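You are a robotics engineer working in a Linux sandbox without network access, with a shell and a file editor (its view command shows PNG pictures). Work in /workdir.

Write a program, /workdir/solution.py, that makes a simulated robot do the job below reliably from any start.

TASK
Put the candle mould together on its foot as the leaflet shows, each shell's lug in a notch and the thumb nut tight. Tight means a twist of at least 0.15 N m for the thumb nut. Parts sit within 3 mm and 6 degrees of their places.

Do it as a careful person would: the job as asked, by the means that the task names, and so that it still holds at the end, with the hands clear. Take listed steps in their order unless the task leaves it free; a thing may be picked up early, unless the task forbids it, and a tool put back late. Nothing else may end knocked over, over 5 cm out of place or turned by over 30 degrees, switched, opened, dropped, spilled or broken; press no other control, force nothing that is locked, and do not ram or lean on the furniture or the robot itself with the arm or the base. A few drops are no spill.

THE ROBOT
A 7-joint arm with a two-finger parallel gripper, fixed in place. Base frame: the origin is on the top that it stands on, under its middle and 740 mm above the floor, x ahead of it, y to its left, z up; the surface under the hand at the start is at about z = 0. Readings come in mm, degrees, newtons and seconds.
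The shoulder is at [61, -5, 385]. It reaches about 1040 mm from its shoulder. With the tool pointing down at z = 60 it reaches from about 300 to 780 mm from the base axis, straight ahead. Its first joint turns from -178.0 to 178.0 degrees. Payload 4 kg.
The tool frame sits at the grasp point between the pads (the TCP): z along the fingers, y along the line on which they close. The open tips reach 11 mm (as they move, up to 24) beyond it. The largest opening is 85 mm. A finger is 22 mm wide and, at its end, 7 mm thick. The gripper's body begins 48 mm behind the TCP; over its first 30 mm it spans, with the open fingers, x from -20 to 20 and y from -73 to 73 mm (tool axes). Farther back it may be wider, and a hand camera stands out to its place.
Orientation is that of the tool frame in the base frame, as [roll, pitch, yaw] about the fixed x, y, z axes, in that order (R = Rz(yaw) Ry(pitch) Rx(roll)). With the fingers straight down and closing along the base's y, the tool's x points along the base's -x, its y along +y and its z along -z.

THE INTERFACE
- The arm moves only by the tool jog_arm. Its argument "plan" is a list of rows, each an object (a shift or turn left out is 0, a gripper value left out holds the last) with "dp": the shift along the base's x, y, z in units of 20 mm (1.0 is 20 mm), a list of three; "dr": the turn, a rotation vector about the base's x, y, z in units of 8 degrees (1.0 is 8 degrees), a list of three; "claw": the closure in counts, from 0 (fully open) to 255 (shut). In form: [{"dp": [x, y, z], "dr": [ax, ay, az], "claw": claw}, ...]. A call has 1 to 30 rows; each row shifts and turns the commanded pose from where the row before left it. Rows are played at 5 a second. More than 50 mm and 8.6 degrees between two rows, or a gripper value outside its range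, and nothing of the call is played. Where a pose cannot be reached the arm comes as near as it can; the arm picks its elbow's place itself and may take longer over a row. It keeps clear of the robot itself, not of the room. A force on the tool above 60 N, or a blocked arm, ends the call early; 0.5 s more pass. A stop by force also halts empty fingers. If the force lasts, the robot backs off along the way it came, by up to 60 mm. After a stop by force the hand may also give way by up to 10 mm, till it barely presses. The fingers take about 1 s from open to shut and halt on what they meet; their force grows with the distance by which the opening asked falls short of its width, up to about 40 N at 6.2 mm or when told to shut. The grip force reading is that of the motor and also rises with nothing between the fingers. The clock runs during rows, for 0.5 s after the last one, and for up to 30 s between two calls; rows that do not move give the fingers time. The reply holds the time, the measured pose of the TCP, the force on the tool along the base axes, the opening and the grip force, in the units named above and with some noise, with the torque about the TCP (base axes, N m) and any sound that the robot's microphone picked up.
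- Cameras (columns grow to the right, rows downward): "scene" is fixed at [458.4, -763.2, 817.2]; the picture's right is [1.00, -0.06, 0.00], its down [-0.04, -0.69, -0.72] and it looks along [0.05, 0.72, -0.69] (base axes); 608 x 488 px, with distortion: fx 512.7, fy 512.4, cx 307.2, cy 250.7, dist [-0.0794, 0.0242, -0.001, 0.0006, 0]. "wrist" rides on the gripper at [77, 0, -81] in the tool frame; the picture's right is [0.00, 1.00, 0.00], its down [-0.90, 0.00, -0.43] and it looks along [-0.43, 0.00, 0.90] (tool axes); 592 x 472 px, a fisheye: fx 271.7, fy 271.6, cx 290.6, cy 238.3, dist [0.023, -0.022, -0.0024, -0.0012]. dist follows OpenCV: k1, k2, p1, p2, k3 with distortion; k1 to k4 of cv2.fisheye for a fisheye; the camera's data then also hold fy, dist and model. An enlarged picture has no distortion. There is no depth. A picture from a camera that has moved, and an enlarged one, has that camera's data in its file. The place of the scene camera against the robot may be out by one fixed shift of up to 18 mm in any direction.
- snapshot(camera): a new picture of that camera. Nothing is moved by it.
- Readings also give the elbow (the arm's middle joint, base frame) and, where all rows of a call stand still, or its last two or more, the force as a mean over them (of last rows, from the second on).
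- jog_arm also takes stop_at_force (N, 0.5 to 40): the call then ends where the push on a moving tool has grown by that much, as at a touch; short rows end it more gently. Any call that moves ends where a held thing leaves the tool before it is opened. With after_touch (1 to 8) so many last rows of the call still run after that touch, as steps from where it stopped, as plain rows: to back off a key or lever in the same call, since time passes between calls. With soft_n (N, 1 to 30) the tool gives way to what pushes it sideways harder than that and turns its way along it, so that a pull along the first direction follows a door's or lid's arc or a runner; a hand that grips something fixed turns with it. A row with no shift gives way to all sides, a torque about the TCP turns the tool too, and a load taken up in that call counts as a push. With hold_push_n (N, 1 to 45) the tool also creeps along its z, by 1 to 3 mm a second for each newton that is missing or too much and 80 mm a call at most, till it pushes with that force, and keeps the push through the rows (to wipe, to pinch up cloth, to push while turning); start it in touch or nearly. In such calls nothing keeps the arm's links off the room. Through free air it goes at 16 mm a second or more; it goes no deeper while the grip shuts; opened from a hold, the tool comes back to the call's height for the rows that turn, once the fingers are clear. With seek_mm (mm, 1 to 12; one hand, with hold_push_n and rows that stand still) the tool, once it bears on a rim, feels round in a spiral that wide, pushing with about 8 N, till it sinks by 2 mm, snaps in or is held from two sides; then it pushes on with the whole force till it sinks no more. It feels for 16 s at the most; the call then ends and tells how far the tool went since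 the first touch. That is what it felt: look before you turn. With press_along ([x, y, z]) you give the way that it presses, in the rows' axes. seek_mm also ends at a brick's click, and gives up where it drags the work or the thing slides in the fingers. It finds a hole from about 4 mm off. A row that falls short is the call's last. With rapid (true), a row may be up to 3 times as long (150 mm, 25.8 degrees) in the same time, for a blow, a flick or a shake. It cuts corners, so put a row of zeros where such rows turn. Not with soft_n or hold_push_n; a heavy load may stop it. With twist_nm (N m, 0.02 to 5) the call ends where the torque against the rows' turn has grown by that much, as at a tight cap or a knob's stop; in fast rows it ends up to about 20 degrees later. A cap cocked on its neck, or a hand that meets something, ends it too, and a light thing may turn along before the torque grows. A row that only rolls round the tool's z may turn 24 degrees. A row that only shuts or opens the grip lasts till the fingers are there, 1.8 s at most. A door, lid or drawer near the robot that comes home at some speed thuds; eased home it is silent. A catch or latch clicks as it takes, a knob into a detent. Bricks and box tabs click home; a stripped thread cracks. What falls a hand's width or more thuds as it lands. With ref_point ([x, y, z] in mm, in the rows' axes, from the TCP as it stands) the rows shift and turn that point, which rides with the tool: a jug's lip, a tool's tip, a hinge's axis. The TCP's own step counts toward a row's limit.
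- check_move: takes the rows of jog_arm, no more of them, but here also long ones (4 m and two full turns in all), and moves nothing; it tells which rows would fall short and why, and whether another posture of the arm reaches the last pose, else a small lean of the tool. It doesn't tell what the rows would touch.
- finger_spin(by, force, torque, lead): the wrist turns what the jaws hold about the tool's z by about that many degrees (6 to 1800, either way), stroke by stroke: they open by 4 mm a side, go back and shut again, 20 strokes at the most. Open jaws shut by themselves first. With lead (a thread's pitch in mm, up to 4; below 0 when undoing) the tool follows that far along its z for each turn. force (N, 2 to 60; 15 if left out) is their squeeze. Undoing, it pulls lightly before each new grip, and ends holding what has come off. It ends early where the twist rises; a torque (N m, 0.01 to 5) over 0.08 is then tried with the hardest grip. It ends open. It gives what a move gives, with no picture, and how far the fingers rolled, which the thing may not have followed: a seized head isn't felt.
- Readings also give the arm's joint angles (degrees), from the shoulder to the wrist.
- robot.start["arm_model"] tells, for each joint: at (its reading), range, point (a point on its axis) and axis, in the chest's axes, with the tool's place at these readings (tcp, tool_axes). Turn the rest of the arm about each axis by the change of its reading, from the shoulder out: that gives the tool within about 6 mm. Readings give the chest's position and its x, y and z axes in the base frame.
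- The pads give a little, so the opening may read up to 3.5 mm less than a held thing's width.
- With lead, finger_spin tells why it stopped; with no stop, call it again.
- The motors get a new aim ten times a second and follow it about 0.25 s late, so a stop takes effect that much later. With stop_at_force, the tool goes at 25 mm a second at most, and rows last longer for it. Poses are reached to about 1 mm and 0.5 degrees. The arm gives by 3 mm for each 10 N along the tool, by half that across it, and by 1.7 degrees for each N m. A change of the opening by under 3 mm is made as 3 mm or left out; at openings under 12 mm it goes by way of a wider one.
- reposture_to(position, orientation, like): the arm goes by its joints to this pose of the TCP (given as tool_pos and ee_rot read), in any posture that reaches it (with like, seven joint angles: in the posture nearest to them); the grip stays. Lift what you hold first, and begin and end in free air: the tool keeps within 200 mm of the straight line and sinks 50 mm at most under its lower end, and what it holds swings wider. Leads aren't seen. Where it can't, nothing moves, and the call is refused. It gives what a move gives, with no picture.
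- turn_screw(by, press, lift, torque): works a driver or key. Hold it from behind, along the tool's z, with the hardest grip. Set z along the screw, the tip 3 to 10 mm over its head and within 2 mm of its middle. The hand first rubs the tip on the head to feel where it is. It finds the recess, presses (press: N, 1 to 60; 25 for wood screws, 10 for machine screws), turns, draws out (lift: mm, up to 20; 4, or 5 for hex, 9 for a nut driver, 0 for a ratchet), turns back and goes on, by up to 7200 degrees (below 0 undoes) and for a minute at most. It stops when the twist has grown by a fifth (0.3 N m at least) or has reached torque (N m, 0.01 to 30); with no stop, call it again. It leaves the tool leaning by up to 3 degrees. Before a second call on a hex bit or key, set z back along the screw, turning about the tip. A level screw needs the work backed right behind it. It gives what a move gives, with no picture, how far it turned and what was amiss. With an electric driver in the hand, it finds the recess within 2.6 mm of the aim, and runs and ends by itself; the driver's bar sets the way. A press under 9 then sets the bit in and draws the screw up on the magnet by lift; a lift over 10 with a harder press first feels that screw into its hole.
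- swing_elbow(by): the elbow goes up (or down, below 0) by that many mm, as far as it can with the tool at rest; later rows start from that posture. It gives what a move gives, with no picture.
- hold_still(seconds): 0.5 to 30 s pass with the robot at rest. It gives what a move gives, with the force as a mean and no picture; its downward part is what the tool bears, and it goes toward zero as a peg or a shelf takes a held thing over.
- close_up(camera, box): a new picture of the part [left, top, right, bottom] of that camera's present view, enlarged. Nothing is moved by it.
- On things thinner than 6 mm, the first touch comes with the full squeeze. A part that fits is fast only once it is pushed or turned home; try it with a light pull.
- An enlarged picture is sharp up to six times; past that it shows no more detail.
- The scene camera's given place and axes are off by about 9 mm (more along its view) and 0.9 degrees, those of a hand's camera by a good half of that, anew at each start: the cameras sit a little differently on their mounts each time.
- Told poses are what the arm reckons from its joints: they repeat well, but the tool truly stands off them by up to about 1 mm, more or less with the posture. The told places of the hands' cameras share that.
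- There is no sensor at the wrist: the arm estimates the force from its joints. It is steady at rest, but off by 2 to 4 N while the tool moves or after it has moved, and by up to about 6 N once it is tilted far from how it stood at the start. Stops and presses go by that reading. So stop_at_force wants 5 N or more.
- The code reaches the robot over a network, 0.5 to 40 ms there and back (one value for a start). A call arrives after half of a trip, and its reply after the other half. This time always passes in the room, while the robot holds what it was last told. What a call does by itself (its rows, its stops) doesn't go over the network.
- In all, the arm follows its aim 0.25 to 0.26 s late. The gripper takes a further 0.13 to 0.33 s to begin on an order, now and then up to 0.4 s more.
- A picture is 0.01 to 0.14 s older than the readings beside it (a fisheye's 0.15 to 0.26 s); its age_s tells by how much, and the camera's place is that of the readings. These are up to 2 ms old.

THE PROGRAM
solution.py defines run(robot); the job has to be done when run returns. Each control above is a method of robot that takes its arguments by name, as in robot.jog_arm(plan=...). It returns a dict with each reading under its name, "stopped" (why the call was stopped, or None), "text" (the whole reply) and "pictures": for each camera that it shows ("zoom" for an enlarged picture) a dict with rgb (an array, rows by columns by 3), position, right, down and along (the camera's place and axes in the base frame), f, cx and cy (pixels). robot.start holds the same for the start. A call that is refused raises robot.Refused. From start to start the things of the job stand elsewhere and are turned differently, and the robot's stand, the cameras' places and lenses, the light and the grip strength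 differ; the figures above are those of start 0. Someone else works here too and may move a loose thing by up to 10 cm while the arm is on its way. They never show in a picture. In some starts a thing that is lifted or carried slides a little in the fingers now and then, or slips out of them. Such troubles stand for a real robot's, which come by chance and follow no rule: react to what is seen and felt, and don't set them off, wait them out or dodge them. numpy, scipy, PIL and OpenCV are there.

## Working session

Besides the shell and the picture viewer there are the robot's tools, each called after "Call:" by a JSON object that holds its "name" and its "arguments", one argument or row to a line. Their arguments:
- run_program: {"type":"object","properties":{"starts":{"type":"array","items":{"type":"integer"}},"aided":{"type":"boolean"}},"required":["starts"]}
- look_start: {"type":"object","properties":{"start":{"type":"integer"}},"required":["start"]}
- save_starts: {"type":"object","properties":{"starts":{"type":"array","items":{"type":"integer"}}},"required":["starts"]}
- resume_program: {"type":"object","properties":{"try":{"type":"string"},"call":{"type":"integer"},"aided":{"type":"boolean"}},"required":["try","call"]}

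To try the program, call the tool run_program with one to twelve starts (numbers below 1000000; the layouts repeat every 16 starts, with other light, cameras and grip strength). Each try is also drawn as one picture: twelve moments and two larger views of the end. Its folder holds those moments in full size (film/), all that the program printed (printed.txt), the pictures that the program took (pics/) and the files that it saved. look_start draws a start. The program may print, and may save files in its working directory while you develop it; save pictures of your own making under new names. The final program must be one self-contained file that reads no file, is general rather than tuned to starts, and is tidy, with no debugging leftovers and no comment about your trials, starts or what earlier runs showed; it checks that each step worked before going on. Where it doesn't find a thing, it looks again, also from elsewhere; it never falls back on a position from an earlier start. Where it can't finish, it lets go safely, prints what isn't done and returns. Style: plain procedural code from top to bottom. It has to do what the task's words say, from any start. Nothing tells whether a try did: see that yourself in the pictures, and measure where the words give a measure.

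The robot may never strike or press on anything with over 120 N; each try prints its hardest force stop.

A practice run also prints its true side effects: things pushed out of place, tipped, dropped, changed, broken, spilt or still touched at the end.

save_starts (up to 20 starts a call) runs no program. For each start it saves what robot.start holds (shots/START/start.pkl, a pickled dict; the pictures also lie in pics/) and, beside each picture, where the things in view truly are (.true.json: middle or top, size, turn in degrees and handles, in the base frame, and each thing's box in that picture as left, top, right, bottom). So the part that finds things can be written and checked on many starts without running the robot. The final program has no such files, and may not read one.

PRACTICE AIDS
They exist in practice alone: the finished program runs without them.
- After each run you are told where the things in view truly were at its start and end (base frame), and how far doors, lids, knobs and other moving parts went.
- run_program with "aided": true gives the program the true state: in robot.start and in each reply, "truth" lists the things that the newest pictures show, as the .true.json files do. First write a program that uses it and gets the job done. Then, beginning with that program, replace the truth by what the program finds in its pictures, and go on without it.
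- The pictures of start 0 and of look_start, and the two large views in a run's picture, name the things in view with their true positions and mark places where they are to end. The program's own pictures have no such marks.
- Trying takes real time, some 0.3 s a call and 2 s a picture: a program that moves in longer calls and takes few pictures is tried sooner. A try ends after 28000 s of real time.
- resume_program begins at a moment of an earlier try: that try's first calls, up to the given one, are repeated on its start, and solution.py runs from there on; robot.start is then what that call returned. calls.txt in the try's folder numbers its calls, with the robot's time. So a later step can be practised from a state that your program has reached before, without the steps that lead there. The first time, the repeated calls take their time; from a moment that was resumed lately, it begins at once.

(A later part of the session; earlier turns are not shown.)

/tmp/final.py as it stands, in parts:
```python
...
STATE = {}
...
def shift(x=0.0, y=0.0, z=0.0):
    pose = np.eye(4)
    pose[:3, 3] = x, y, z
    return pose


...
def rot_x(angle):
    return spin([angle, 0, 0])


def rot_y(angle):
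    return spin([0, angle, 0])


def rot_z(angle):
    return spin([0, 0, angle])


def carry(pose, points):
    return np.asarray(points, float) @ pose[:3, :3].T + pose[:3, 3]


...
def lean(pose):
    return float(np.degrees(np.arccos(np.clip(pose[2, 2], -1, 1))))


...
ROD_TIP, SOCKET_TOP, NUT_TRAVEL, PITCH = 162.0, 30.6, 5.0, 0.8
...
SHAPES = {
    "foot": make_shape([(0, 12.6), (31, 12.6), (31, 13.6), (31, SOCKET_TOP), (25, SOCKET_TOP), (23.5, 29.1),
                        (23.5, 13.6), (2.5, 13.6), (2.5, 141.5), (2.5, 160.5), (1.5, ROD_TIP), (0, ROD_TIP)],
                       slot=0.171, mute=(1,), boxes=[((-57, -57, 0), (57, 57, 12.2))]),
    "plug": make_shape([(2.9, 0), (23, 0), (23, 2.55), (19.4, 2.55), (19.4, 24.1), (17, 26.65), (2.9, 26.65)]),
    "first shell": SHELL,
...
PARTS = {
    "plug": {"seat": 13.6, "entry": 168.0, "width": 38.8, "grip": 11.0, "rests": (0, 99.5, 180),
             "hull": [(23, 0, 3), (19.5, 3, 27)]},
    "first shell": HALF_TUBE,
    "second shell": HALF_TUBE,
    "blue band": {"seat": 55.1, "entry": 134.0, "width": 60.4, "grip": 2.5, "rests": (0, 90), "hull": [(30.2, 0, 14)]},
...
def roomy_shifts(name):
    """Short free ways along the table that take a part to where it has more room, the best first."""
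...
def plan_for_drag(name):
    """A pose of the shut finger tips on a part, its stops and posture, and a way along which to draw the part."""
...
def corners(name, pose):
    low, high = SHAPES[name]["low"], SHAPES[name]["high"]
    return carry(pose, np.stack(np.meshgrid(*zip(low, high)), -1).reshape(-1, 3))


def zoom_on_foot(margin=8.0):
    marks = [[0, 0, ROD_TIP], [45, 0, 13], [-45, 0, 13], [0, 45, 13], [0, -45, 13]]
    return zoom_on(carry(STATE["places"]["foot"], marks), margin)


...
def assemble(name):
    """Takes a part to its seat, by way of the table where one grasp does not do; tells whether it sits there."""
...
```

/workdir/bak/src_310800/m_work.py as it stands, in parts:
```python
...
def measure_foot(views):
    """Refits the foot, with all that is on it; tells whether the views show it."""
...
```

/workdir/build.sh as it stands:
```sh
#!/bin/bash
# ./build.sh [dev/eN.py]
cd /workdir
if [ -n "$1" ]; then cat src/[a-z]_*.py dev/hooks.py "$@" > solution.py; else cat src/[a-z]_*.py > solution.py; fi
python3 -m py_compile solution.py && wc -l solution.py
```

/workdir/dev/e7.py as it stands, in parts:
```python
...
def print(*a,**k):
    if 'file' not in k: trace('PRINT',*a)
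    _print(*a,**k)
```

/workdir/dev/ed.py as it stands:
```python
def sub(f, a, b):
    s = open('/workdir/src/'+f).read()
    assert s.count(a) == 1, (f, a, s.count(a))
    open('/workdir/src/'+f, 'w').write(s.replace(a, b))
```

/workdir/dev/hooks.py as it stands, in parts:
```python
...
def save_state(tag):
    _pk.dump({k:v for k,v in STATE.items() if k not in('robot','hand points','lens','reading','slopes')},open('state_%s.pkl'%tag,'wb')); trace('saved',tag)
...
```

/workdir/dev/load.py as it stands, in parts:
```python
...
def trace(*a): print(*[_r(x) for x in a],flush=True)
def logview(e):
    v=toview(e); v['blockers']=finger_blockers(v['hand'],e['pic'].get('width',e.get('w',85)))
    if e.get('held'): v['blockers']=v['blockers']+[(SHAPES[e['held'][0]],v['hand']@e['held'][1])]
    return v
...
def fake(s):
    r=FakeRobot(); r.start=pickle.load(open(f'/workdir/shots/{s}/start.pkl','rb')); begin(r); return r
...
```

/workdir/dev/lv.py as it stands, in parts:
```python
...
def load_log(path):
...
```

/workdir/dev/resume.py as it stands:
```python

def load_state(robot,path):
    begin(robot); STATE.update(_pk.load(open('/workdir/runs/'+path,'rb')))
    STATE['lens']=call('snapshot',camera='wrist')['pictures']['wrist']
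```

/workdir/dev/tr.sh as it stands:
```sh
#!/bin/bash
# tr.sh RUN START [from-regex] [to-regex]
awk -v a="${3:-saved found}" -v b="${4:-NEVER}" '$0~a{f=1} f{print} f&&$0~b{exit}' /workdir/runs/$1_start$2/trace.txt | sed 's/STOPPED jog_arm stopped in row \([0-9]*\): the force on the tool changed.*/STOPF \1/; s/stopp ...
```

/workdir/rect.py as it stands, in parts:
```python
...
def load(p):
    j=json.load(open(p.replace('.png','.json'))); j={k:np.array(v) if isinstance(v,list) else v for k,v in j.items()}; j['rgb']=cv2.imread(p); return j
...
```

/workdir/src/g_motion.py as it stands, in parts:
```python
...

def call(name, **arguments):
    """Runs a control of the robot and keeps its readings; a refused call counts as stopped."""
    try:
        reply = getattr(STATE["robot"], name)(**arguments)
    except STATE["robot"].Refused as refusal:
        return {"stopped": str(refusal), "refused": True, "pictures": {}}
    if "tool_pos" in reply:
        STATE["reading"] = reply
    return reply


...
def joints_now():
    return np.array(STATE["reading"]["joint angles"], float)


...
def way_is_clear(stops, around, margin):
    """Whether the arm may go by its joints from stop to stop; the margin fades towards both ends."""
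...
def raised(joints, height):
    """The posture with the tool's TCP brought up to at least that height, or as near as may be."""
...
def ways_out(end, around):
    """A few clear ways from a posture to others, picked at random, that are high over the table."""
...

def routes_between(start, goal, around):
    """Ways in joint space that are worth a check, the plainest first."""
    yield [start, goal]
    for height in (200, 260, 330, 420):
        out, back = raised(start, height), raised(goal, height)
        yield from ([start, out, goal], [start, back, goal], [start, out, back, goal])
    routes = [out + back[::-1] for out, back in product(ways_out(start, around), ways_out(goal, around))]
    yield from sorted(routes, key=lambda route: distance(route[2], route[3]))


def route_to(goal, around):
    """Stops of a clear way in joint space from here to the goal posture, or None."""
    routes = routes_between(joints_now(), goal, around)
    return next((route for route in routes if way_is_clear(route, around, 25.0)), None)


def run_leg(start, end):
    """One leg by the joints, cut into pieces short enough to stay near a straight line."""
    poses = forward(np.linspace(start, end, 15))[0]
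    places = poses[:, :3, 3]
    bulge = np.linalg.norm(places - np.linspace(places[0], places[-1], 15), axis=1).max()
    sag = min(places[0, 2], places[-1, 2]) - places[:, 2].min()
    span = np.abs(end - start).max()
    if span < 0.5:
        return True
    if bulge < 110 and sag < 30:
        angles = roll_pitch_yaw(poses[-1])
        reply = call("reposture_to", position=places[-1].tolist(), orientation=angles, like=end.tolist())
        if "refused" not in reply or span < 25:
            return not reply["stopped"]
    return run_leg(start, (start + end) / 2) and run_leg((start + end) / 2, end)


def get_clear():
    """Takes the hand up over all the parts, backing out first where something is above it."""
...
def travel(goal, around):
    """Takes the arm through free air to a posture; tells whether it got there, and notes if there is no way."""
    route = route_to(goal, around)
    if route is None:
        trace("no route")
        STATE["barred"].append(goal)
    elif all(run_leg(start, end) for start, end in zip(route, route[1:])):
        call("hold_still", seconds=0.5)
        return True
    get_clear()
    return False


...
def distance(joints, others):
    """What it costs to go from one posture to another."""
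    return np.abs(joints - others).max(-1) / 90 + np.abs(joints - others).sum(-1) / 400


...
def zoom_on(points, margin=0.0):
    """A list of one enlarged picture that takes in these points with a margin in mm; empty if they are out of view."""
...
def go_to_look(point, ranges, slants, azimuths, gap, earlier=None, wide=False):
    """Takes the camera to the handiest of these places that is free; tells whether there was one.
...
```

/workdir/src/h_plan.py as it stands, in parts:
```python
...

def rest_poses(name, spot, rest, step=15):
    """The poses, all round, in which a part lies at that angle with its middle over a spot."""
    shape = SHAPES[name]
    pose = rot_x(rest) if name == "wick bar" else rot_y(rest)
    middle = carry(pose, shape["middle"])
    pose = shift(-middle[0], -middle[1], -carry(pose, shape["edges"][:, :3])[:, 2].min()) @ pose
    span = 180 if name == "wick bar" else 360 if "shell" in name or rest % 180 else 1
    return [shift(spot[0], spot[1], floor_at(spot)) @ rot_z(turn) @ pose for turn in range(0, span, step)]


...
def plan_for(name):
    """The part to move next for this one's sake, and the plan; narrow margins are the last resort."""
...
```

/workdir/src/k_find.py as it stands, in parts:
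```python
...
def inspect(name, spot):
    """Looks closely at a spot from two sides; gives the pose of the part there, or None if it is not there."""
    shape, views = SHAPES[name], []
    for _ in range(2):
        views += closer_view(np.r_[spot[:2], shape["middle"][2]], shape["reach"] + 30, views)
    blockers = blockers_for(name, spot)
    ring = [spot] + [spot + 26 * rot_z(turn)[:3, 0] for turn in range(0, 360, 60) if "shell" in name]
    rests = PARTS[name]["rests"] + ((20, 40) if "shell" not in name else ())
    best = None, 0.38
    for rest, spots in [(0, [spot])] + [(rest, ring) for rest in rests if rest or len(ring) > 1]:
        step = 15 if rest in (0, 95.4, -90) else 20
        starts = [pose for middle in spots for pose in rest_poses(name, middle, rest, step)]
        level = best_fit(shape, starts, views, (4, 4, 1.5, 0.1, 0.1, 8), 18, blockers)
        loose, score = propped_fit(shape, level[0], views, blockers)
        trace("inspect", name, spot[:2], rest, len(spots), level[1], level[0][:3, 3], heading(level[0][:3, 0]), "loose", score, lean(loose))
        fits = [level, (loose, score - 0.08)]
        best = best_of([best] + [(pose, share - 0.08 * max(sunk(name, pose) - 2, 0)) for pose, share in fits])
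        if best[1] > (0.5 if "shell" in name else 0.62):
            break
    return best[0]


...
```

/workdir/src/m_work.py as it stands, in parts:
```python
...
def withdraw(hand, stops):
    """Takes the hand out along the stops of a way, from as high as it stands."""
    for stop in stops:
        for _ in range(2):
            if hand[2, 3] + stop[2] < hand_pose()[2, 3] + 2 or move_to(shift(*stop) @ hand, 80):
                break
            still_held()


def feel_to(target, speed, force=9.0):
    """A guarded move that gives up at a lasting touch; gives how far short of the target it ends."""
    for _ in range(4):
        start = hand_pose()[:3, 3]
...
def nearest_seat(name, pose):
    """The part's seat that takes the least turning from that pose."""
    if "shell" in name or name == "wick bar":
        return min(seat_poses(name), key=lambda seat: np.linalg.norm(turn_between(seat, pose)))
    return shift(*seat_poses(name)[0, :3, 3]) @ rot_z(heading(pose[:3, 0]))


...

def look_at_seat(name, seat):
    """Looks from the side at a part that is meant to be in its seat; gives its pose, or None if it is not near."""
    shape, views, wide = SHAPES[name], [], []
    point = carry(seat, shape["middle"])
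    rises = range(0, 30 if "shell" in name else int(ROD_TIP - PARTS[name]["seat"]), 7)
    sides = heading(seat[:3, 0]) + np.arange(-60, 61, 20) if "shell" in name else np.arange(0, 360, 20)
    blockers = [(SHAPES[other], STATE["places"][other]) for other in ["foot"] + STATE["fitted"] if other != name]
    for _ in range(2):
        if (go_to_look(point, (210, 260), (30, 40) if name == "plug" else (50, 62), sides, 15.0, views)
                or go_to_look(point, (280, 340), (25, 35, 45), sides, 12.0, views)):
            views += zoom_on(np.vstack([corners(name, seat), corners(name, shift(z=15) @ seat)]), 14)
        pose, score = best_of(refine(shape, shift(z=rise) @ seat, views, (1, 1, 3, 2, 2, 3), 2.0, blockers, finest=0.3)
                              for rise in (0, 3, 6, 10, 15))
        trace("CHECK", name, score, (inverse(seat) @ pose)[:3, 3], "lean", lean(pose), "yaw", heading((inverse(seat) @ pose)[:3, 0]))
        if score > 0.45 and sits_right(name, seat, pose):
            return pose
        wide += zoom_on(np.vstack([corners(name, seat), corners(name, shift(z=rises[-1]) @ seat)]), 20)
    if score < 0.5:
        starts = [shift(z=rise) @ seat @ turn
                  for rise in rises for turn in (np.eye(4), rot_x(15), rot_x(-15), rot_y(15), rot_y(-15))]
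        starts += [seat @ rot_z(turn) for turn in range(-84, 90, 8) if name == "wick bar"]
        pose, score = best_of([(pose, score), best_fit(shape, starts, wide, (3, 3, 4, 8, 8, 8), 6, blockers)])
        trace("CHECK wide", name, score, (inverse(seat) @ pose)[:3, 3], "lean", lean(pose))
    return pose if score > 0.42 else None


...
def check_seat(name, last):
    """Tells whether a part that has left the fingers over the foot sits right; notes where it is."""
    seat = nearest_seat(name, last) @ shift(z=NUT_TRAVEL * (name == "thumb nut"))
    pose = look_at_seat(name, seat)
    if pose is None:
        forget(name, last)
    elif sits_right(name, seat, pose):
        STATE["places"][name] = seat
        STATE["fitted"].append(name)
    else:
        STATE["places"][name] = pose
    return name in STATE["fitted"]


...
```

```bash
cd /workdir; cat > /tmp/ed4.py <<'EOF'
exec(open('dev/ed.py').read())
sub('g_motion.py','''def call(name, **arguments):
    """Runs a control of the robot and keeps its readings; a refused call counts as stopped."""
    try:
        reply = getattr(STATE["robot"], name)(**arguments)
    except STATE["robot"].Refused as refusal:
        return {"stopped": str(refusal), "refused": True, "pictures": {}}
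''','''def call(name, **arguments):
    """Runs a control of the robot and keeps its readings; a refused call counts as stopped."""
    try:
        reply = getattr(STATE["robot"], name)(**arguments)
    except STATE["robot"].Refused:
        return {"stopped": "refused", "pictures": {}}
''')
sub('g_motion.py','''def routes_between(start, goal, around):
    """Ways in joint space that are worth a check, the plainest first."""
    yield [start, goal]
    for height in (200, 260, 330, 420):
        out, back = raised(start, height), raised(goal, height)
        yield from ([start, out, goal], [start, back, goal], [start, out, back, goal])
    routes = [out + back[::-1] for out, back in product(ways_out(start, around), ways_out(goal, around))]
    yield from sorted(routes, key=lambda route: distance(route[2], route[3]))


def route_to(goal, around):
    """Stops of a clear way in joint space from here to the goal posture, or None."""
    routes = routes_between(joints_now(), goal, around)
    return next((route for route in routes if way_is_clear(route, around, 25.0)), None)


def run_leg(start, end):
    """One leg by the joints, cut into pieces short enough to stay near a straight line."""
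''','''def routes_between(start, goal, around, plain):
    """Ways in joint space that are worth a check: the plain ones if they are wanted, then roundabout ones."""
    if plain:
        yield [start, goal]
        for height in (200, 260, 330, 420):
            out, back = raised(start, height), raised(goal, height)
            yield from ([start, out, goal], [start, back, goal], [start, out, back, goal])
    routes = [out + back[::-1] for out, back in product(ways_out(start, around), ways_out(goal, around))]
    yield from sorted(routes, key=lambda route: distance(route[2], route[3]))


def route_to(goal, around, plain):
    """Stops of a clear way in joint space from here to the goal posture, or None."""
    routes = routes_between(joints_now(), goal, around, plain)
    return next((route for route in routes if way_is_clear(route, around, 25.0)), None)


def run_leg(start, end):
    """One leg by the joints, in pieces short enough to stay near a straight line; gives why it stopped, or None."""
''')
sub('g_motion.py','''    if span < 0.5:
        return True
''','''    if span < 0.5:
        return None
''')
sub('g_motion.py','''        reply = call("reposture_to", position=places[-1].tolist(), orientation=angles, like=end.tolist())
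        if "refused" not in reply or span < 25:
            return not reply["stopped"]
    return run_leg(start, (start + end) / 2) and run_leg((start + end) / 2, end)
''','''        stopped = call("reposture_to", position=places[-1].tolist(), orientation=angles, like=end.tolist())["stopped"]
        if stopped != "refused" or span < 25:
            return stopped
    return run_leg(start, (start + end) / 2) or run_leg((start + end) / 2, end)
''')
sub('g_motion.py','''    route = route_to(goal, around)
    if route is None:
        trace("no route")
        STATE["barred"].append(goal)
    elif all(run_leg(start, end) for start, end in zip(route, route[1:])):
        call("hold_still", seconds=0.5)
        return True
    get_clear()
    return False
''','''    stopped = "refused"
    for attempt in range(3):
        route = route_to(goal, around, attempt == 0)
        if route is None:
            trace("no route")
            break
        stopped = next(filter(None, map(run_leg, route, route[1:])), None)
        if stopped != "refused":
            break
    if not stopped:
        call("hold_still", seconds=0.5)
        return True
    if stopped == "refused":
        STATE["barred"].append(goal)
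    get_clear()
    return False
''')
sub('h_plan.py','''def rest_poses(name, spot, rest, step=15):
    """The poses, all round, in which a part lies at that angle with its middle over a spot."""
    shape = SHAPES[name]
    pose = rot_x(rest) if name == "wick bar" else rot_y(rest)
''','''def rest_poses(name, spot, rest, step=15, roll=0):
    """The poses, all round, in which a part lies at that angle, so far rolled, with its middle over a spot."""
    shape = SHAPES[name]
    pose = rot_x(rest) if name == "wick bar" else rot_y(rest) @ rot_z(roll)
''')
sub('k_find.py','''    rests = PARTS[name]["rests"] + ((20, 40) if "shell" not in name else ())
    best = None, 0.38
    for rest, spots in [(0, [spot])] + [(rest, ring) for rest in rests if rest or len(ring) > 1]:
        step = 15 if rest in (0, 95.4, -90) else 20
        starts = [pose for middle in spots for pose in rest_poses(name, middle, rest, step)]
''','''    guesses = [(rest, 0, ring) for rest in PARTS[name]["rests"]]
    if "shell" in name:
        guesses = [(0, 0, [spot])] + guesses + [(95.4, roll, ring) for roll in (25, -25, 55, -55)]
    else:
        guesses += [(20, 0, ring), (40, 0, ring)]
    best = None, 0.38
    for rest, roll, spots in guesses:
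        starts = [pose for middle in spots for pose in rest_poses(name, middle, rest, 15, roll)]
''')
sub('k_find.py','''trace("inspect", name, spot[:2], rest, len(spots),''','''trace("inspect", name, spot[:2], rest, roll, len(spots),''')
sub('m_work.py','''def look_at_seat(name, seat):
    """Looks from the side at a part that is meant to be in its seat; gives its pose, or None if it is not near."""
    shape, views, wide = SHAPES[name], [], []
    point = carry(seat, shape["middle"])
''','''def look_at_seat(name, on_foot):
    """Looks from the side at the foot and a part meant to sit so on it; gives the part's pose, or None."""
    shape, whole, views, wide = SHAPES[name], [], [], []
    seat = STATE["places"]["foot"] @ on_foot
    point = carry(seat, shape["middle"])
''')
sub('m_work.py','''    blockers = [(SHAPES[other], STATE["places"][other]) for other in ["foot"] + STATE["fitted"] if other != name]
    for _ in range(2):
        if (go_to_look(point, (210, 260), (30, 40) if name == "plug" else (50, 62), sides, 15.0, views)
                or go_to_look(point, (280, 340), (25, 35, 45), sides, 12.0, views)):
            views += zoom_on(np.vstack([corners(name, seat), corners(name, shift(z=15) @ seat)]), 14)
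''','''    for _ in range(2):
        if (go_to_look(point, (210, 260), (30, 40) if name == "plug" else (50, 62), sides, 15.0, views)
                or go_to_look(point, (280, 340), (25, 35, 45), sides, 12.0, views)):
            whole += zoom_on_foot()
            measure_foot(whole)
            seat = STATE["places"]["foot"] @ on_foot
            views += zoom_on(np.vstack([corners(name, seat), corners(name, shift(z=15) @ seat)]), 14)
        blockers = [(SHAPES[other], STATE["places"][other]) for other in ["foot"] + STATE["fitted"]]
''')
sub('m_work.py','''    seat = nearest_seat(name, last) @ shift(z=NUT_TRAVEL * (name == "thumb nut"))
    pose = look_at_seat(name, seat)
''','''    on_foot = inverse(STATE["places"]["foot"]) @ nearest_seat(name, last) @ shift(z=NUT_TRAVEL * (name == "thumb nut"))
    pose = look_at_seat(name, on_foot)
    seat = STATE["places"]["foot"] @ on_foot
''')
EOF
python3 /tmp/ed4.py; grep -n '"refused"\|route_to' src/* dev/*.py | grep -v "^dev/q\|^dev/e[0-9]"; cat > dev/q11.py <<'EOF'
exec(open('/workdir/dev/load.py').read())
fake(14); STATE.update(pickle.load(open('/workdir/runs/032_start190/state_failed.pkl','rb')))
L=load_log('/workdir/runs/032_start190'); name='second shell'
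for t0,t1,spot in((467,472,(440,-64)),(648,664,(476,-68)),(836,846,(444,-72)),(1016,1034,(460,-64))):
    V=[logview(e) for e in L if t0<=e['t']<=t1 and e['pic'].get('model')!='fisheye'][-2:]
    def closer_view(p,s,earlier): return V[len(earlier):len(earlier)+1]
    t=time.time(); p=inspect(name,np.r_[spot,0.]); print('->',len(V),None if p is None else (carry(p,[15,0,55]),np.degrees(np.arcsin(p[2,1])),lean(p)),time.time()-t)
    if p is not None:
        STATE['places'][name]=p; m,pl=plan_for(name); print(m,pl and (pl['rest'],pl['cost'],pl['grasp']['tilt'],STATE['cramped'])); STATE['cramped']=False; del STATE['places'][name]
EOF
python3 dev/q11.py | cut -c1-170
```

```text
src/g_motion.py:9:        return {"stopped": "refused", "pictures": {}}
src/g_motion.py:119:def route_to(goal, around, plain):
src/g_motion.py:137:        if stopped != "refused" or span < 25:
src/g_motion.py:159:    stopped = "refused"
src/g_motion.py:161:        route = route_to(goal, around, attempt == 0)
src/g_motion.py:166:        if stopped != "refused":
src/g_motion.py:171:    if stopped == "refused":
dev/r1.py:11:        rt=route_to(joints[k],around); print(np.round(rt))
inspect second shell [440.0, -64.0] 0 0 1 0.12 [418.13, -67.34, -0.69] -16.42 loose 0.18 5.27
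inspect second shell [440.0, -64.0] 0 0 7 0.12 [434.09, -85.93, 1.25] 87.37 loose 0.32 5.4
inspect second shell [440.0, -64.0] 95.4 0 7 0.18 [508.3, -64.73, 32.48] 0.54 loose 0.23 84.38
inspect second shell [440.0, -64.0] -90 0 7 0.11 [466.49, -85.59, -1.02] -41.78 loose 0.16 82.26
inspect second shell [440.0, -64.0] 95.4 25 7 0.25 [404.14, -70.74, 33.56] 103.87 loose 0.38 96.93
inspect second shell [440.0, -64.0] 95.4 -25 7 0.26 [404.18, -70.86, 33.4] -99.0 loose 0.28 95.66
inspect second shell [440.0, -64.0] 95.4 55 7 0.54 [404.85, -70.55, 32.17] 96.21 loose 0.56 96.29
-> 2 (array([458.22, -55.98,  18.41]), np.float64(54.742570082652044), 95.44700603892872) 53.141571283340454
second shell None
inspect second shell [476.0, -68.0] 0 0 1 0.06 [480.98, -67.82, 0.14] 12.77 loose 0.1 11.6
inspect second shell [476.0, -68.0] 0 0 7 0.07 [487.82, -61.9, -1.4] 11.86 loose 0.1 7.38
inspect second shell [476.0, -68.0] 95.4 0 7 0.14 [459.32, -140.74, 33.31] -136.08 loose 0.17 92.21
inspect second shell [476.0, -68.0] -90 0 7 0.08 [401.13, -56.99, 0.07] 114.25 loose 0.14 92.51
inspect second shell [476.0, -68.0] 95.4 25 7 0.15 [531.68, -64.64, 33.0] -30.86 loose 0.16 106.21
inspect second shell [476.0, -68.0] 95.4 -25 7 0.21 [456.21, -142.08, 32.06] -57.49 loose 0.22 95.79
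inspect second shell [476.0, -68.0] 95.4 55 7 0.47 [405.16, -70.57, 34.43] 96.64 loose 0.57 96.14
inspect second shell [476.0, -68.0] 95.4 -55 7 0.24 [517.84, -63.34, 33.29] 91.01 loose 0.43 83.82
-> 2 (array([458.25, -55.4 ,  20.71]), np.float64(55.46348752475857), 96.13578323046966) 54.28451061248779
second shell None
inspect second shell [444.0, -72.0] 0 0 1 0.09 [432.15, -67.59, -0.06] -87.2 loose 0.1 8.51
inspect second shell [444.0, -72.0] 0 0 7 0.09 [432.41, -67.43, 0.17] -99.03 loose 0.09 2.54
inspect second shell [444.0, -72.0] 95.4 0 7 0.25 [404.29, -68.2, 35.47] -177.4 loose 0.3 95.5
inspect second shell [444.0, -72.0] -90 0 7 0.15 [402.54, -56.02, 0.15] 114.89 loose 0.22 90.46
inspect second shell [444.0, -72.0] 95.4 25 7 0.24 [404.08, -70.62, 34.83] 102.56 loose 0.43 96.97
inspect second shell [444.0, -72.0] 95.4 -25 7 0.24 [404.33, -69.77, 34.24] -99.12 loose 0.29 97.26
inspect second shell [444.0, -72.0] 95.4 55 7 0.54 [404.67, -70.77, 34.29] 96.14 loose 0.61 96.6
-> 2 (array([458.05, -56.29,  20.49]), np.float64(54.73843954438025), 95.4888413189174) 44.225892066955566
second shell None
inspect second shell [460.0, -64.0] 0 0 1 0.06 [466.06, -61.41, 1.09] -101.21 loose 0.13 9.52
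inspect second shell [460.0, -64.0] 0 0 7 0.09 [423.48, -89.88, -0.23] 49.78 loose 0.1 1.94
inspect second shell [460.0, -64.0] 95.4 0 7 0.19 [404.24, -63.02, 33.07] -179.08 loose 0.21 95.39
inspect second shell [460.0, -64.0] -90 0 7 0.13 [477.33, -61.62, 1.57] -73.22 loose 0.13 86.24
inspect second shell [460.0, -64.0] 95.4 25 7 0.16 [404.38, -64.11, 33.85] 102.19 loose 0.52 96.28
inspect second shell [460.0, -64.0] 95.4 -25 7 0.18 [404.23, -62.5, 31.9] -100.55 loose 0.25 92.39
inspect second shell [460.0, -64.0] 95.4 55 7 0.47 [405.55, -70.76, 34.31] 96.31 loose 0.52 96.31
inspect second shell [460.0, -64.0] 95.4 -55 7 0.27 [513.44, -64.23, 34.12] 90.86 loose 0.46 83.68
-> 2 (array([458.89, -56.07,  20.57]), np.float64(54.820077334720395), 95.44586397137013) 54.27588486671448
second shell None
```

```bash
cd /workdir; grep -n " 45[0-9]\.[0-9] s" runs/032_start190/calls.txt | head; cat > dev/e15.py <<'EOF'

def run(robot):
    load_state(robot,'032_start190/state_failed.pkl'); STATE['absent']=set()
    trace(assemble('second shell')); save_state('end')
EOF
./build.sh dev/resume.py dev/e15.py; cat > dev/q12.py <<'EOF'
exec(open('/workdir/dev/load.py').read())
fake(14); STATE.update(pickle.load(open('/workdir/runs/032_start190/state_failed.pkl','rb'))); name='second shell'; STATE['absent']=set()
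p=rest_poses(name,np.array([458,-56,0.]),95.4,1,55); p=min(p,key=lambda p:np.linalg.norm(p[:2,3]-[404.8,-70.6])); STATE['places'][name]=p; print(p)
STATE['cramped']=True; print(roomy_shifts(name)[:4]); print(plan_for_drag(name))
EOF
python3 dev/q12.py
```

```text
275:275 451.2 s reposture_to
276:276 452.2 s hold_still
277:277 452.3 s close_up
278:278 453.0 s close_up
279:279 456.2 s jog_arm
280:280 457.6 s jog_arm
281:281 459.0 s reposture_to
2434 solution.py
[[ -0.08   0.06   0.99 404.61]
 [  0.82   0.58   0.03 -70.16]
 [ -0.57   0.82  -0.09  33.32]
 [  0.     0.     0.     1.  ]]
[array([46.98, 17.1 ,  0.  ]), array([38.3 , 32.14,  0.  ]), array([-45.  , -77.94,   0.  ]), array([ -8.68, -49.24,   0.  ])]
(array([[ -0.5 ,   0.87,   0.  , 458.  ],
       [  0.87,   0.5 ,   0.  , -56.  ],
       [  0.  ,   0.  ,  -1.  ,  73.41],
       [  0.  ,   0.  ,   0.  ,   1.  ]]), array([[ 0.  ,  0.  ,  0.  ],
       [ 0.  ,  0.  , 10.  ],
       [ 0.  ,  0.  , 28.  ],
       [ 0.  ,  0.  , 61.59]]), array([ -8.2 ,  36.93,   0.  , 114.75,   0.  ,  28.32, 128.2 ]), array([46.98, 17.1 ,  0.  ]))
```

Call:
{"name": "resume_program", "arguments": {
  "try": "032_start190",
  "call": 278
}}

```text
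start 190: the program ran to its end; ended at 758 s after 147 calls; force stops 0; side effects: none; picture: runs/035_start190/film.png
truly, at the start (base frame, mm): mould foot middle [334.0, -38.0, 81.0], turned 127.0 degrees; seal plug middle [482.0, 134.0, 19.0], turned 98.0 degrees; mould shell middle [709.0, 201.0, 55.0], turned 34.0 degrees; mould shell middle [358.0, 143.0, 55.0], turned 148.0 degrees; wide blue band middle [121.0, -321.0, 12.0], turned 135.0 degrees; narrow yellow band middle [336.0, -214.0, 7.0], turned -87.0 degrees; pouring collar middle [68.0, -254.0, 16.0], turned -129.0 degrees; wick bar middle [225.0, -349.0, 5.0], turned -168.0 degrees; thumb nut middle [588.0, 86.0, 13.0], turned 178.0 degrees; candle mould leaflet middle [560.0, -223.0, 133.0], turned -134.0 degrees; shell tray middle [549.0, 130.0, 7.0], turned -142.0 degrees
truly, at the end (base frame, mm): mould foot middle [334.0, -38.0, 81.0], turned 127.0 degrees; mould shell middle [343.0, -50.0, 72.0], turned -52.0 degrees; mould shell middle [324.0, -27.0, 72.0], turned 127.0 degrees; wide blue band middle [121.0, -321.0, 12.0], turned 135.0 degrees; narrow yellow band middle [336.0, -214.0, 7.0], turned -87.0 degrees; pouring collar middle [68.0, -254.0, 16.0], turned -129.0 degrees; wick bar middle [225.0, -349.0, 5.0], turned -168.0 degrees; thumb nut middle [588.0, 86.0, 13.0], turned 178.0 degrees; candle mould leaflet middle [560.0, -223.0, 133.0], turned -134.0 degrees; mould parts tray middle [139.0, -246.0, 5.0], turned -129.0 degrees; shell tray middle [549.0, 130.0, 7.0], turned -142.0 degrees
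```

```bash
cd /workdir; W=190 dev/tr.sh 035 190 '.' | grep -v "  peg\|    push" | head -70
```

```text
[465 c460] second shell spots [[[440.0 -64.0] 1.9199999570846558] [[280.0 -88.0] 0.8899999856948853] [[300.0 -212.0] 0.7900000214576721] [[684.0 236.0] 0.7699999809265137]]
[469 c464] inspect second shell [440.0 -64.0] 0 0 1 0.12 [433.41 -85.09 0.49] 91.06 loose 0.17 4.53
[469 c464] inspect second shell [440.0 -64.0] 0 0 7 0.12 [432.91 -87.32 -0.21] 89.85 loose 0.2 10.11
[469 c464] inspect second shell [440.0 -64.0] 95.4 0 7 0.21 [403.96 -63.84 32.96] -178.45 loose 0.27 96.87
[469 c464] inspect second shell [440.0 -64.0] -90 0 7 0.13 [485.92 -119.21 -0.22] 93.71 loose 0.16 80.31
[469 c464] inspect second shell [440.0 -64.0] 95.4 25 7 0.25 [404.36 -70.67 33.08] 103.93 loose 0.42 96.93
[469 c464] inspect second shell [440.0 -64.0] 95.4 -25 7 0.27 [404.37 -70.56 32.96] -99.03 loose 0.28 96.5
[469 c464] inspect second shell [440.0 -64.0] 95.4 55 7 0.56 [405.24 -70.81 33.0] 96.24 loose 0.62 96.63
[469 c464] DRAG [[458.5 -56.22 73.41] [0.0 0.0 -1.0] [46.98 17.1 0.0]]
[508 c469] STOPF 12
[509 c470] STOPF 3
[509 c470]   feel [-0.53 -0.1 4.07] [1.5 -1.2 -0.7] SF
[512 c471] dragged [46.6 17.4 -37.4] [1.4 0.1 0.1]
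[533 c484] second shell spots [[[484.0 -40.0] 2.180000066757202] [[72.0 144.0] 0.9700000286102295] [[356.0 -188.0] 0.8600000143051147] [[80.0 -112.0] 0.8100000023841858]]
[538 c488] inspect second shell [484.0 -40.0] 0 0 1 0.12 [471.26 -53.96 0.79] 88.96 loose 0.15 4.97
[538 c488] inspect second shell [484.0 -40.0] 0 0 7 0.13 [441.68 -57.19 0.73] 75.69 loose 0.14 1.88
[538 c488] inspect second shell [484.0 -40.0] 95.4 0 7 0.42 [422.49 -30.03 33.09] 169.81 loose 0.64 95.29
[538 c488] plan second shell 0 8.97 60 45.9 True [-0.36 61.58 0.0 68.76 4.59 86.6 -14.55] [11.53 68.79 0.0 73.16 -57.45 77.02 143.15]
[565 c493] part second shell [0.79] 0.79 [1.05 0.25 1.83] [423.5 -28.63 33.24] -124.06
[568 c495] part second shell [0.78] 0.77 [0.03 0.02 0.03] [423.53 -28.62 33.27] -124.3
[571 c497]   feel [0.09 -0.51 0.14] [0.0 0.0 -2.0]
[573 c498] gripped 46.1 31.5 [0.0 0.1 -1.5]
[576 c501] STOPPED reposture_to refused
[586 c505] in hand second shell 0.77 [0.3 0.33 0.5] [0.4 -0.02 -0.57] w 46.1 31.7
[592 c507]   feel [-0.25 0.19 0.49] [-0.4 -1.9 -0.5]
[615 c518] second shell spots [[[416.0 476.0] 2.059999942779541] [[148.0 -60.0] 0.8899999856948853] [[216.0 20.0] 0.8399999737739563] [[348.0 -164.0] 0.7799999713897705]]
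[620 c522] inspect second shell [416.0 476.0] 0 0 1 0.05 [402.2 481.38 -0.7] 36.3 loose 0.06 8.77
[620 c522] inspect second shell [416.0 476.0] 0 0 7 0.07 [384.14 507.5 0.85] 34.56 loose 0.08 10.26
[620 c522] inspect second shell [416.0 476.0] 95.4 0 7 0.42 [453.36 442.73 37.72] -58.94 loose 0.7 95.12
[620 c522] plan second shell 0 9.62 90 45.9 False [56.38 74.26 0.0 27.24 -0.56 91.64 64.53] [9.79 83.8 0.0 68.19 -72.0 99.34 153.48]
[644 c527] part second shell [0.8] 0.8 [-0.79 0.56 0.87] [452.27 442.59 33.48] -125.58
[646 c529] part second shell [0.55] 0.79 [0.2 0.34 0.39] [452.48 442.93 33.87] -125.96
[650 c531]   feel [-0.03 0.01 0.18] [0.5 -0.7 -2.5]
[651 c532] gripped 45.6 30.1 [0.7 -0.4 -1.9]
[663 c538] in hand second shell 0.87 [-0.4 -0.1 1.01] [0.37 -0.12 0.38] w 45.6 30.2
[668 c540]   feel [0.11 0.23 1.25] [-0.2 -0.6 0.3]
[693 c553] second shell spots [[[408.0 432.0] 1.7400000095367432] [[144.0 -52.0] 0.8600000143051147] [[80.0 132.0] 0.8500000238418579] [[208.0 32.0] 0.8199999928474426]]
[699 c557] inspect second shell [408.0 432.0] 0 0 1 0.66 [427.13 427.58 0.63] 119.71 loose 0.66 0.19
[699 c557] plan second shell None 7.33 -15 45.9 False [58.11 53.67 0.0 68.51 14.44 65.89 54.77] [-24.37 10.92 0.0 121.08 -7.94 61.54 -23.64]
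[708 c562] part second shell [0.76] 0.76 [0.08 1.08 1.23] [427.21 428.65 1.86] 120.17
[710 c564] part second shell [0.73] 0.76 [0.02 0.07 -0.05] [427.22 428.72 1.81] 120.08
[713 c566]   feel [-0.36 0.4 -0.01] [1.3 -0.6 -0.1]
[715 c567] gripped 46.1 32.4 [1.4 -0.6 0.5]
[718 c570] in hand second shell 0.68 [-0.32 0.75 1.0] [0.63 -2.41 2.48] w 46.1 32.1
[728 c577] foot [0.61] [0.44 0.2 0.77] 127.37 tip [335.17 -39.6 164.48]
[729 c579] in hand second shell 0.68 [0.01 0.21 0.13] [0.26 0.13 0.93] w 46.1 32.0
[736 c580]   feel [-0.46 -1.05 -0.3] [0.7 1.0 -1.7]
[736 c581] in hand second shell 0.69 [0.06 -0.05 -0.12] [-0.02 -0.01 -0.18] w 46.1 31.4
[737 c582]   feel [0.09 0.42 -0.63] [0.5 0.9 -1.9]
[743 c587]   feel [-0.47 0.47 -0.03] [-1.0 -0.8 -2.4]
[745 c588] STOPF 8
[748 c590] STOPF 4
[748 c590]   feel [0.31 -0.98 14.47] [-0.6 -1.1 0.8] SF
[757 c597] foot [0.52] [0.05 0.01 -0.94] 127.35 tip [334.97 -39.63 163.54]
[757 c598] CHECK second shell 0.67 [0.76 -0.01 0.65] lean 0.24 yaw 0.45
[757 c598] True
[757 c598] saved end
```

```bash
cd /workdir; cat dev/s1.py; python3 dev/s1.py 032 2>&1 | cut -c1-220 | grep -v "start179\|start178\|start190" | head -70
```

```text
import re,sys,glob,ast
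import numpy as np
run=sys.argv[1]
for d in sorted(glob.glob('/workdir/runs/%s_start*'%run),key=lambda x:int(x.split('start')[1])):
    out=[];first=True;n=0
    for l in open(d+'/trace.txt'):
        t=l.split()[0][1:]
        if 'gripped' in l: first=True; g=l.split('gripped')[1].split()[:2]
        m=re.search(r'in hand (.*?) ([\d.]+) (\[.*?\]) (\[.*?\]) w ([\d.]+)',l)
        if m:
            n+=1
            a,b=np.array(ast.literal_eval(m[3])),np.array(ast.literal_eval(m[4]))
            if np.linalg.norm(a)>(2.5 if first else 1.5) or np.linalg.norm(b)>2: out.append('%s %s%s %s %s s%s'%(t,m[1],'*' if first else '',a.round(1).tolist(),b.round(1).tolist(),m[2]))
            first=False
        if 'LOST' in l: out.append(t+' LOST')
    print(d.split('/')[-1],n,'|'.join(out).replace(', ',' '))
032_start176 21 355 first shell [1.2 -0.4 0.2] [0.9 1.0 1.5] s0.78|411 second shell [1.5 -0.2 2.2] [-0.4 3.6 1.2] s0.84|601 yellow band [-0.7 0.0 0.5] [-0.1 -2.3 -0.5] s0.9|661 collar [-0.4 0.4 -1.2] [-1.3 0.0 -2.7] s0.7
032_start177 21 615 collar [-0.1 0.4 -1.0] [-1.0 -0.4 3.7] s0.72
032_start181 21 
032_start182 22 351 first shell [-1.8 -0.1 -0.6] [-0.0 -1.6 0.4] s0.8|408 second shell [1.1 1.0 1.0] [0.1 2.4 -4.3] s0.84|470 blue band* [0.2 -0.4 1.2] [0.0 -3.4 0.0] s0.91|686 thumb nut* [-0.3 -0.0 0.9] [0.0 2.2 0.0] s0
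032_start183 21 
032_start185 22 715 thumb nut* [-1.5 -0.6 1.1] [-0.0 -2.3 -0.2] s0.7
032_start186 21 
032_start188 21 
032_start191 22 
```

```bash
cd /workdir && ls && cat build.sh && wc -l src/* && cp -r src bak/src_$(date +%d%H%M) && cat dev/e7.py dev/nospin.py
```

```text
__pycache__
bak
build.sh
dev
final.py
lst.py
mont.py
pics
rect.py
runs
shots
solution.py
src
start0
#!/bin/bash
# ./build.sh [dev/eN.py]
cd /workdir
if [ -n "$1" ]; then cat src/[a-z]_*.py dev/hooks.py "$@" > solution.py; else cat src/[a-z]_*.py > solution.py; fi
python3 -m py_compile solution.py && wc -l solution.py
    87 src/a_geom.py
   130 src/b_shapes.py
    58 src/c_parts.py
   157 src/d_fit.py
    87 src/e_arm.py
   124 src/f_space.py
   278 src/g_motion.py
   449 src/h_plan.py
   104 src/i_see.py
   194 src/j_map.py
   173 src/k_find.py
   547 src/m_work.py
  2388 total

_learn=learn_scene
def learn_scene():
    r=_learn(); save_state('found'); return r
_assemble=assemble
def assemble(name):
    r=_assemble(name); save_state(name.replace(' ','_') if r else 'failed'); return r
_print=print
def print(*a,**k):
    if 'file' not in k: trace('PRINT',*a)
    _print(*a,**k)

def run_down(): return True
def tighten():
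    over_nut(); get_clear(); gap_under_nut(); return True
```

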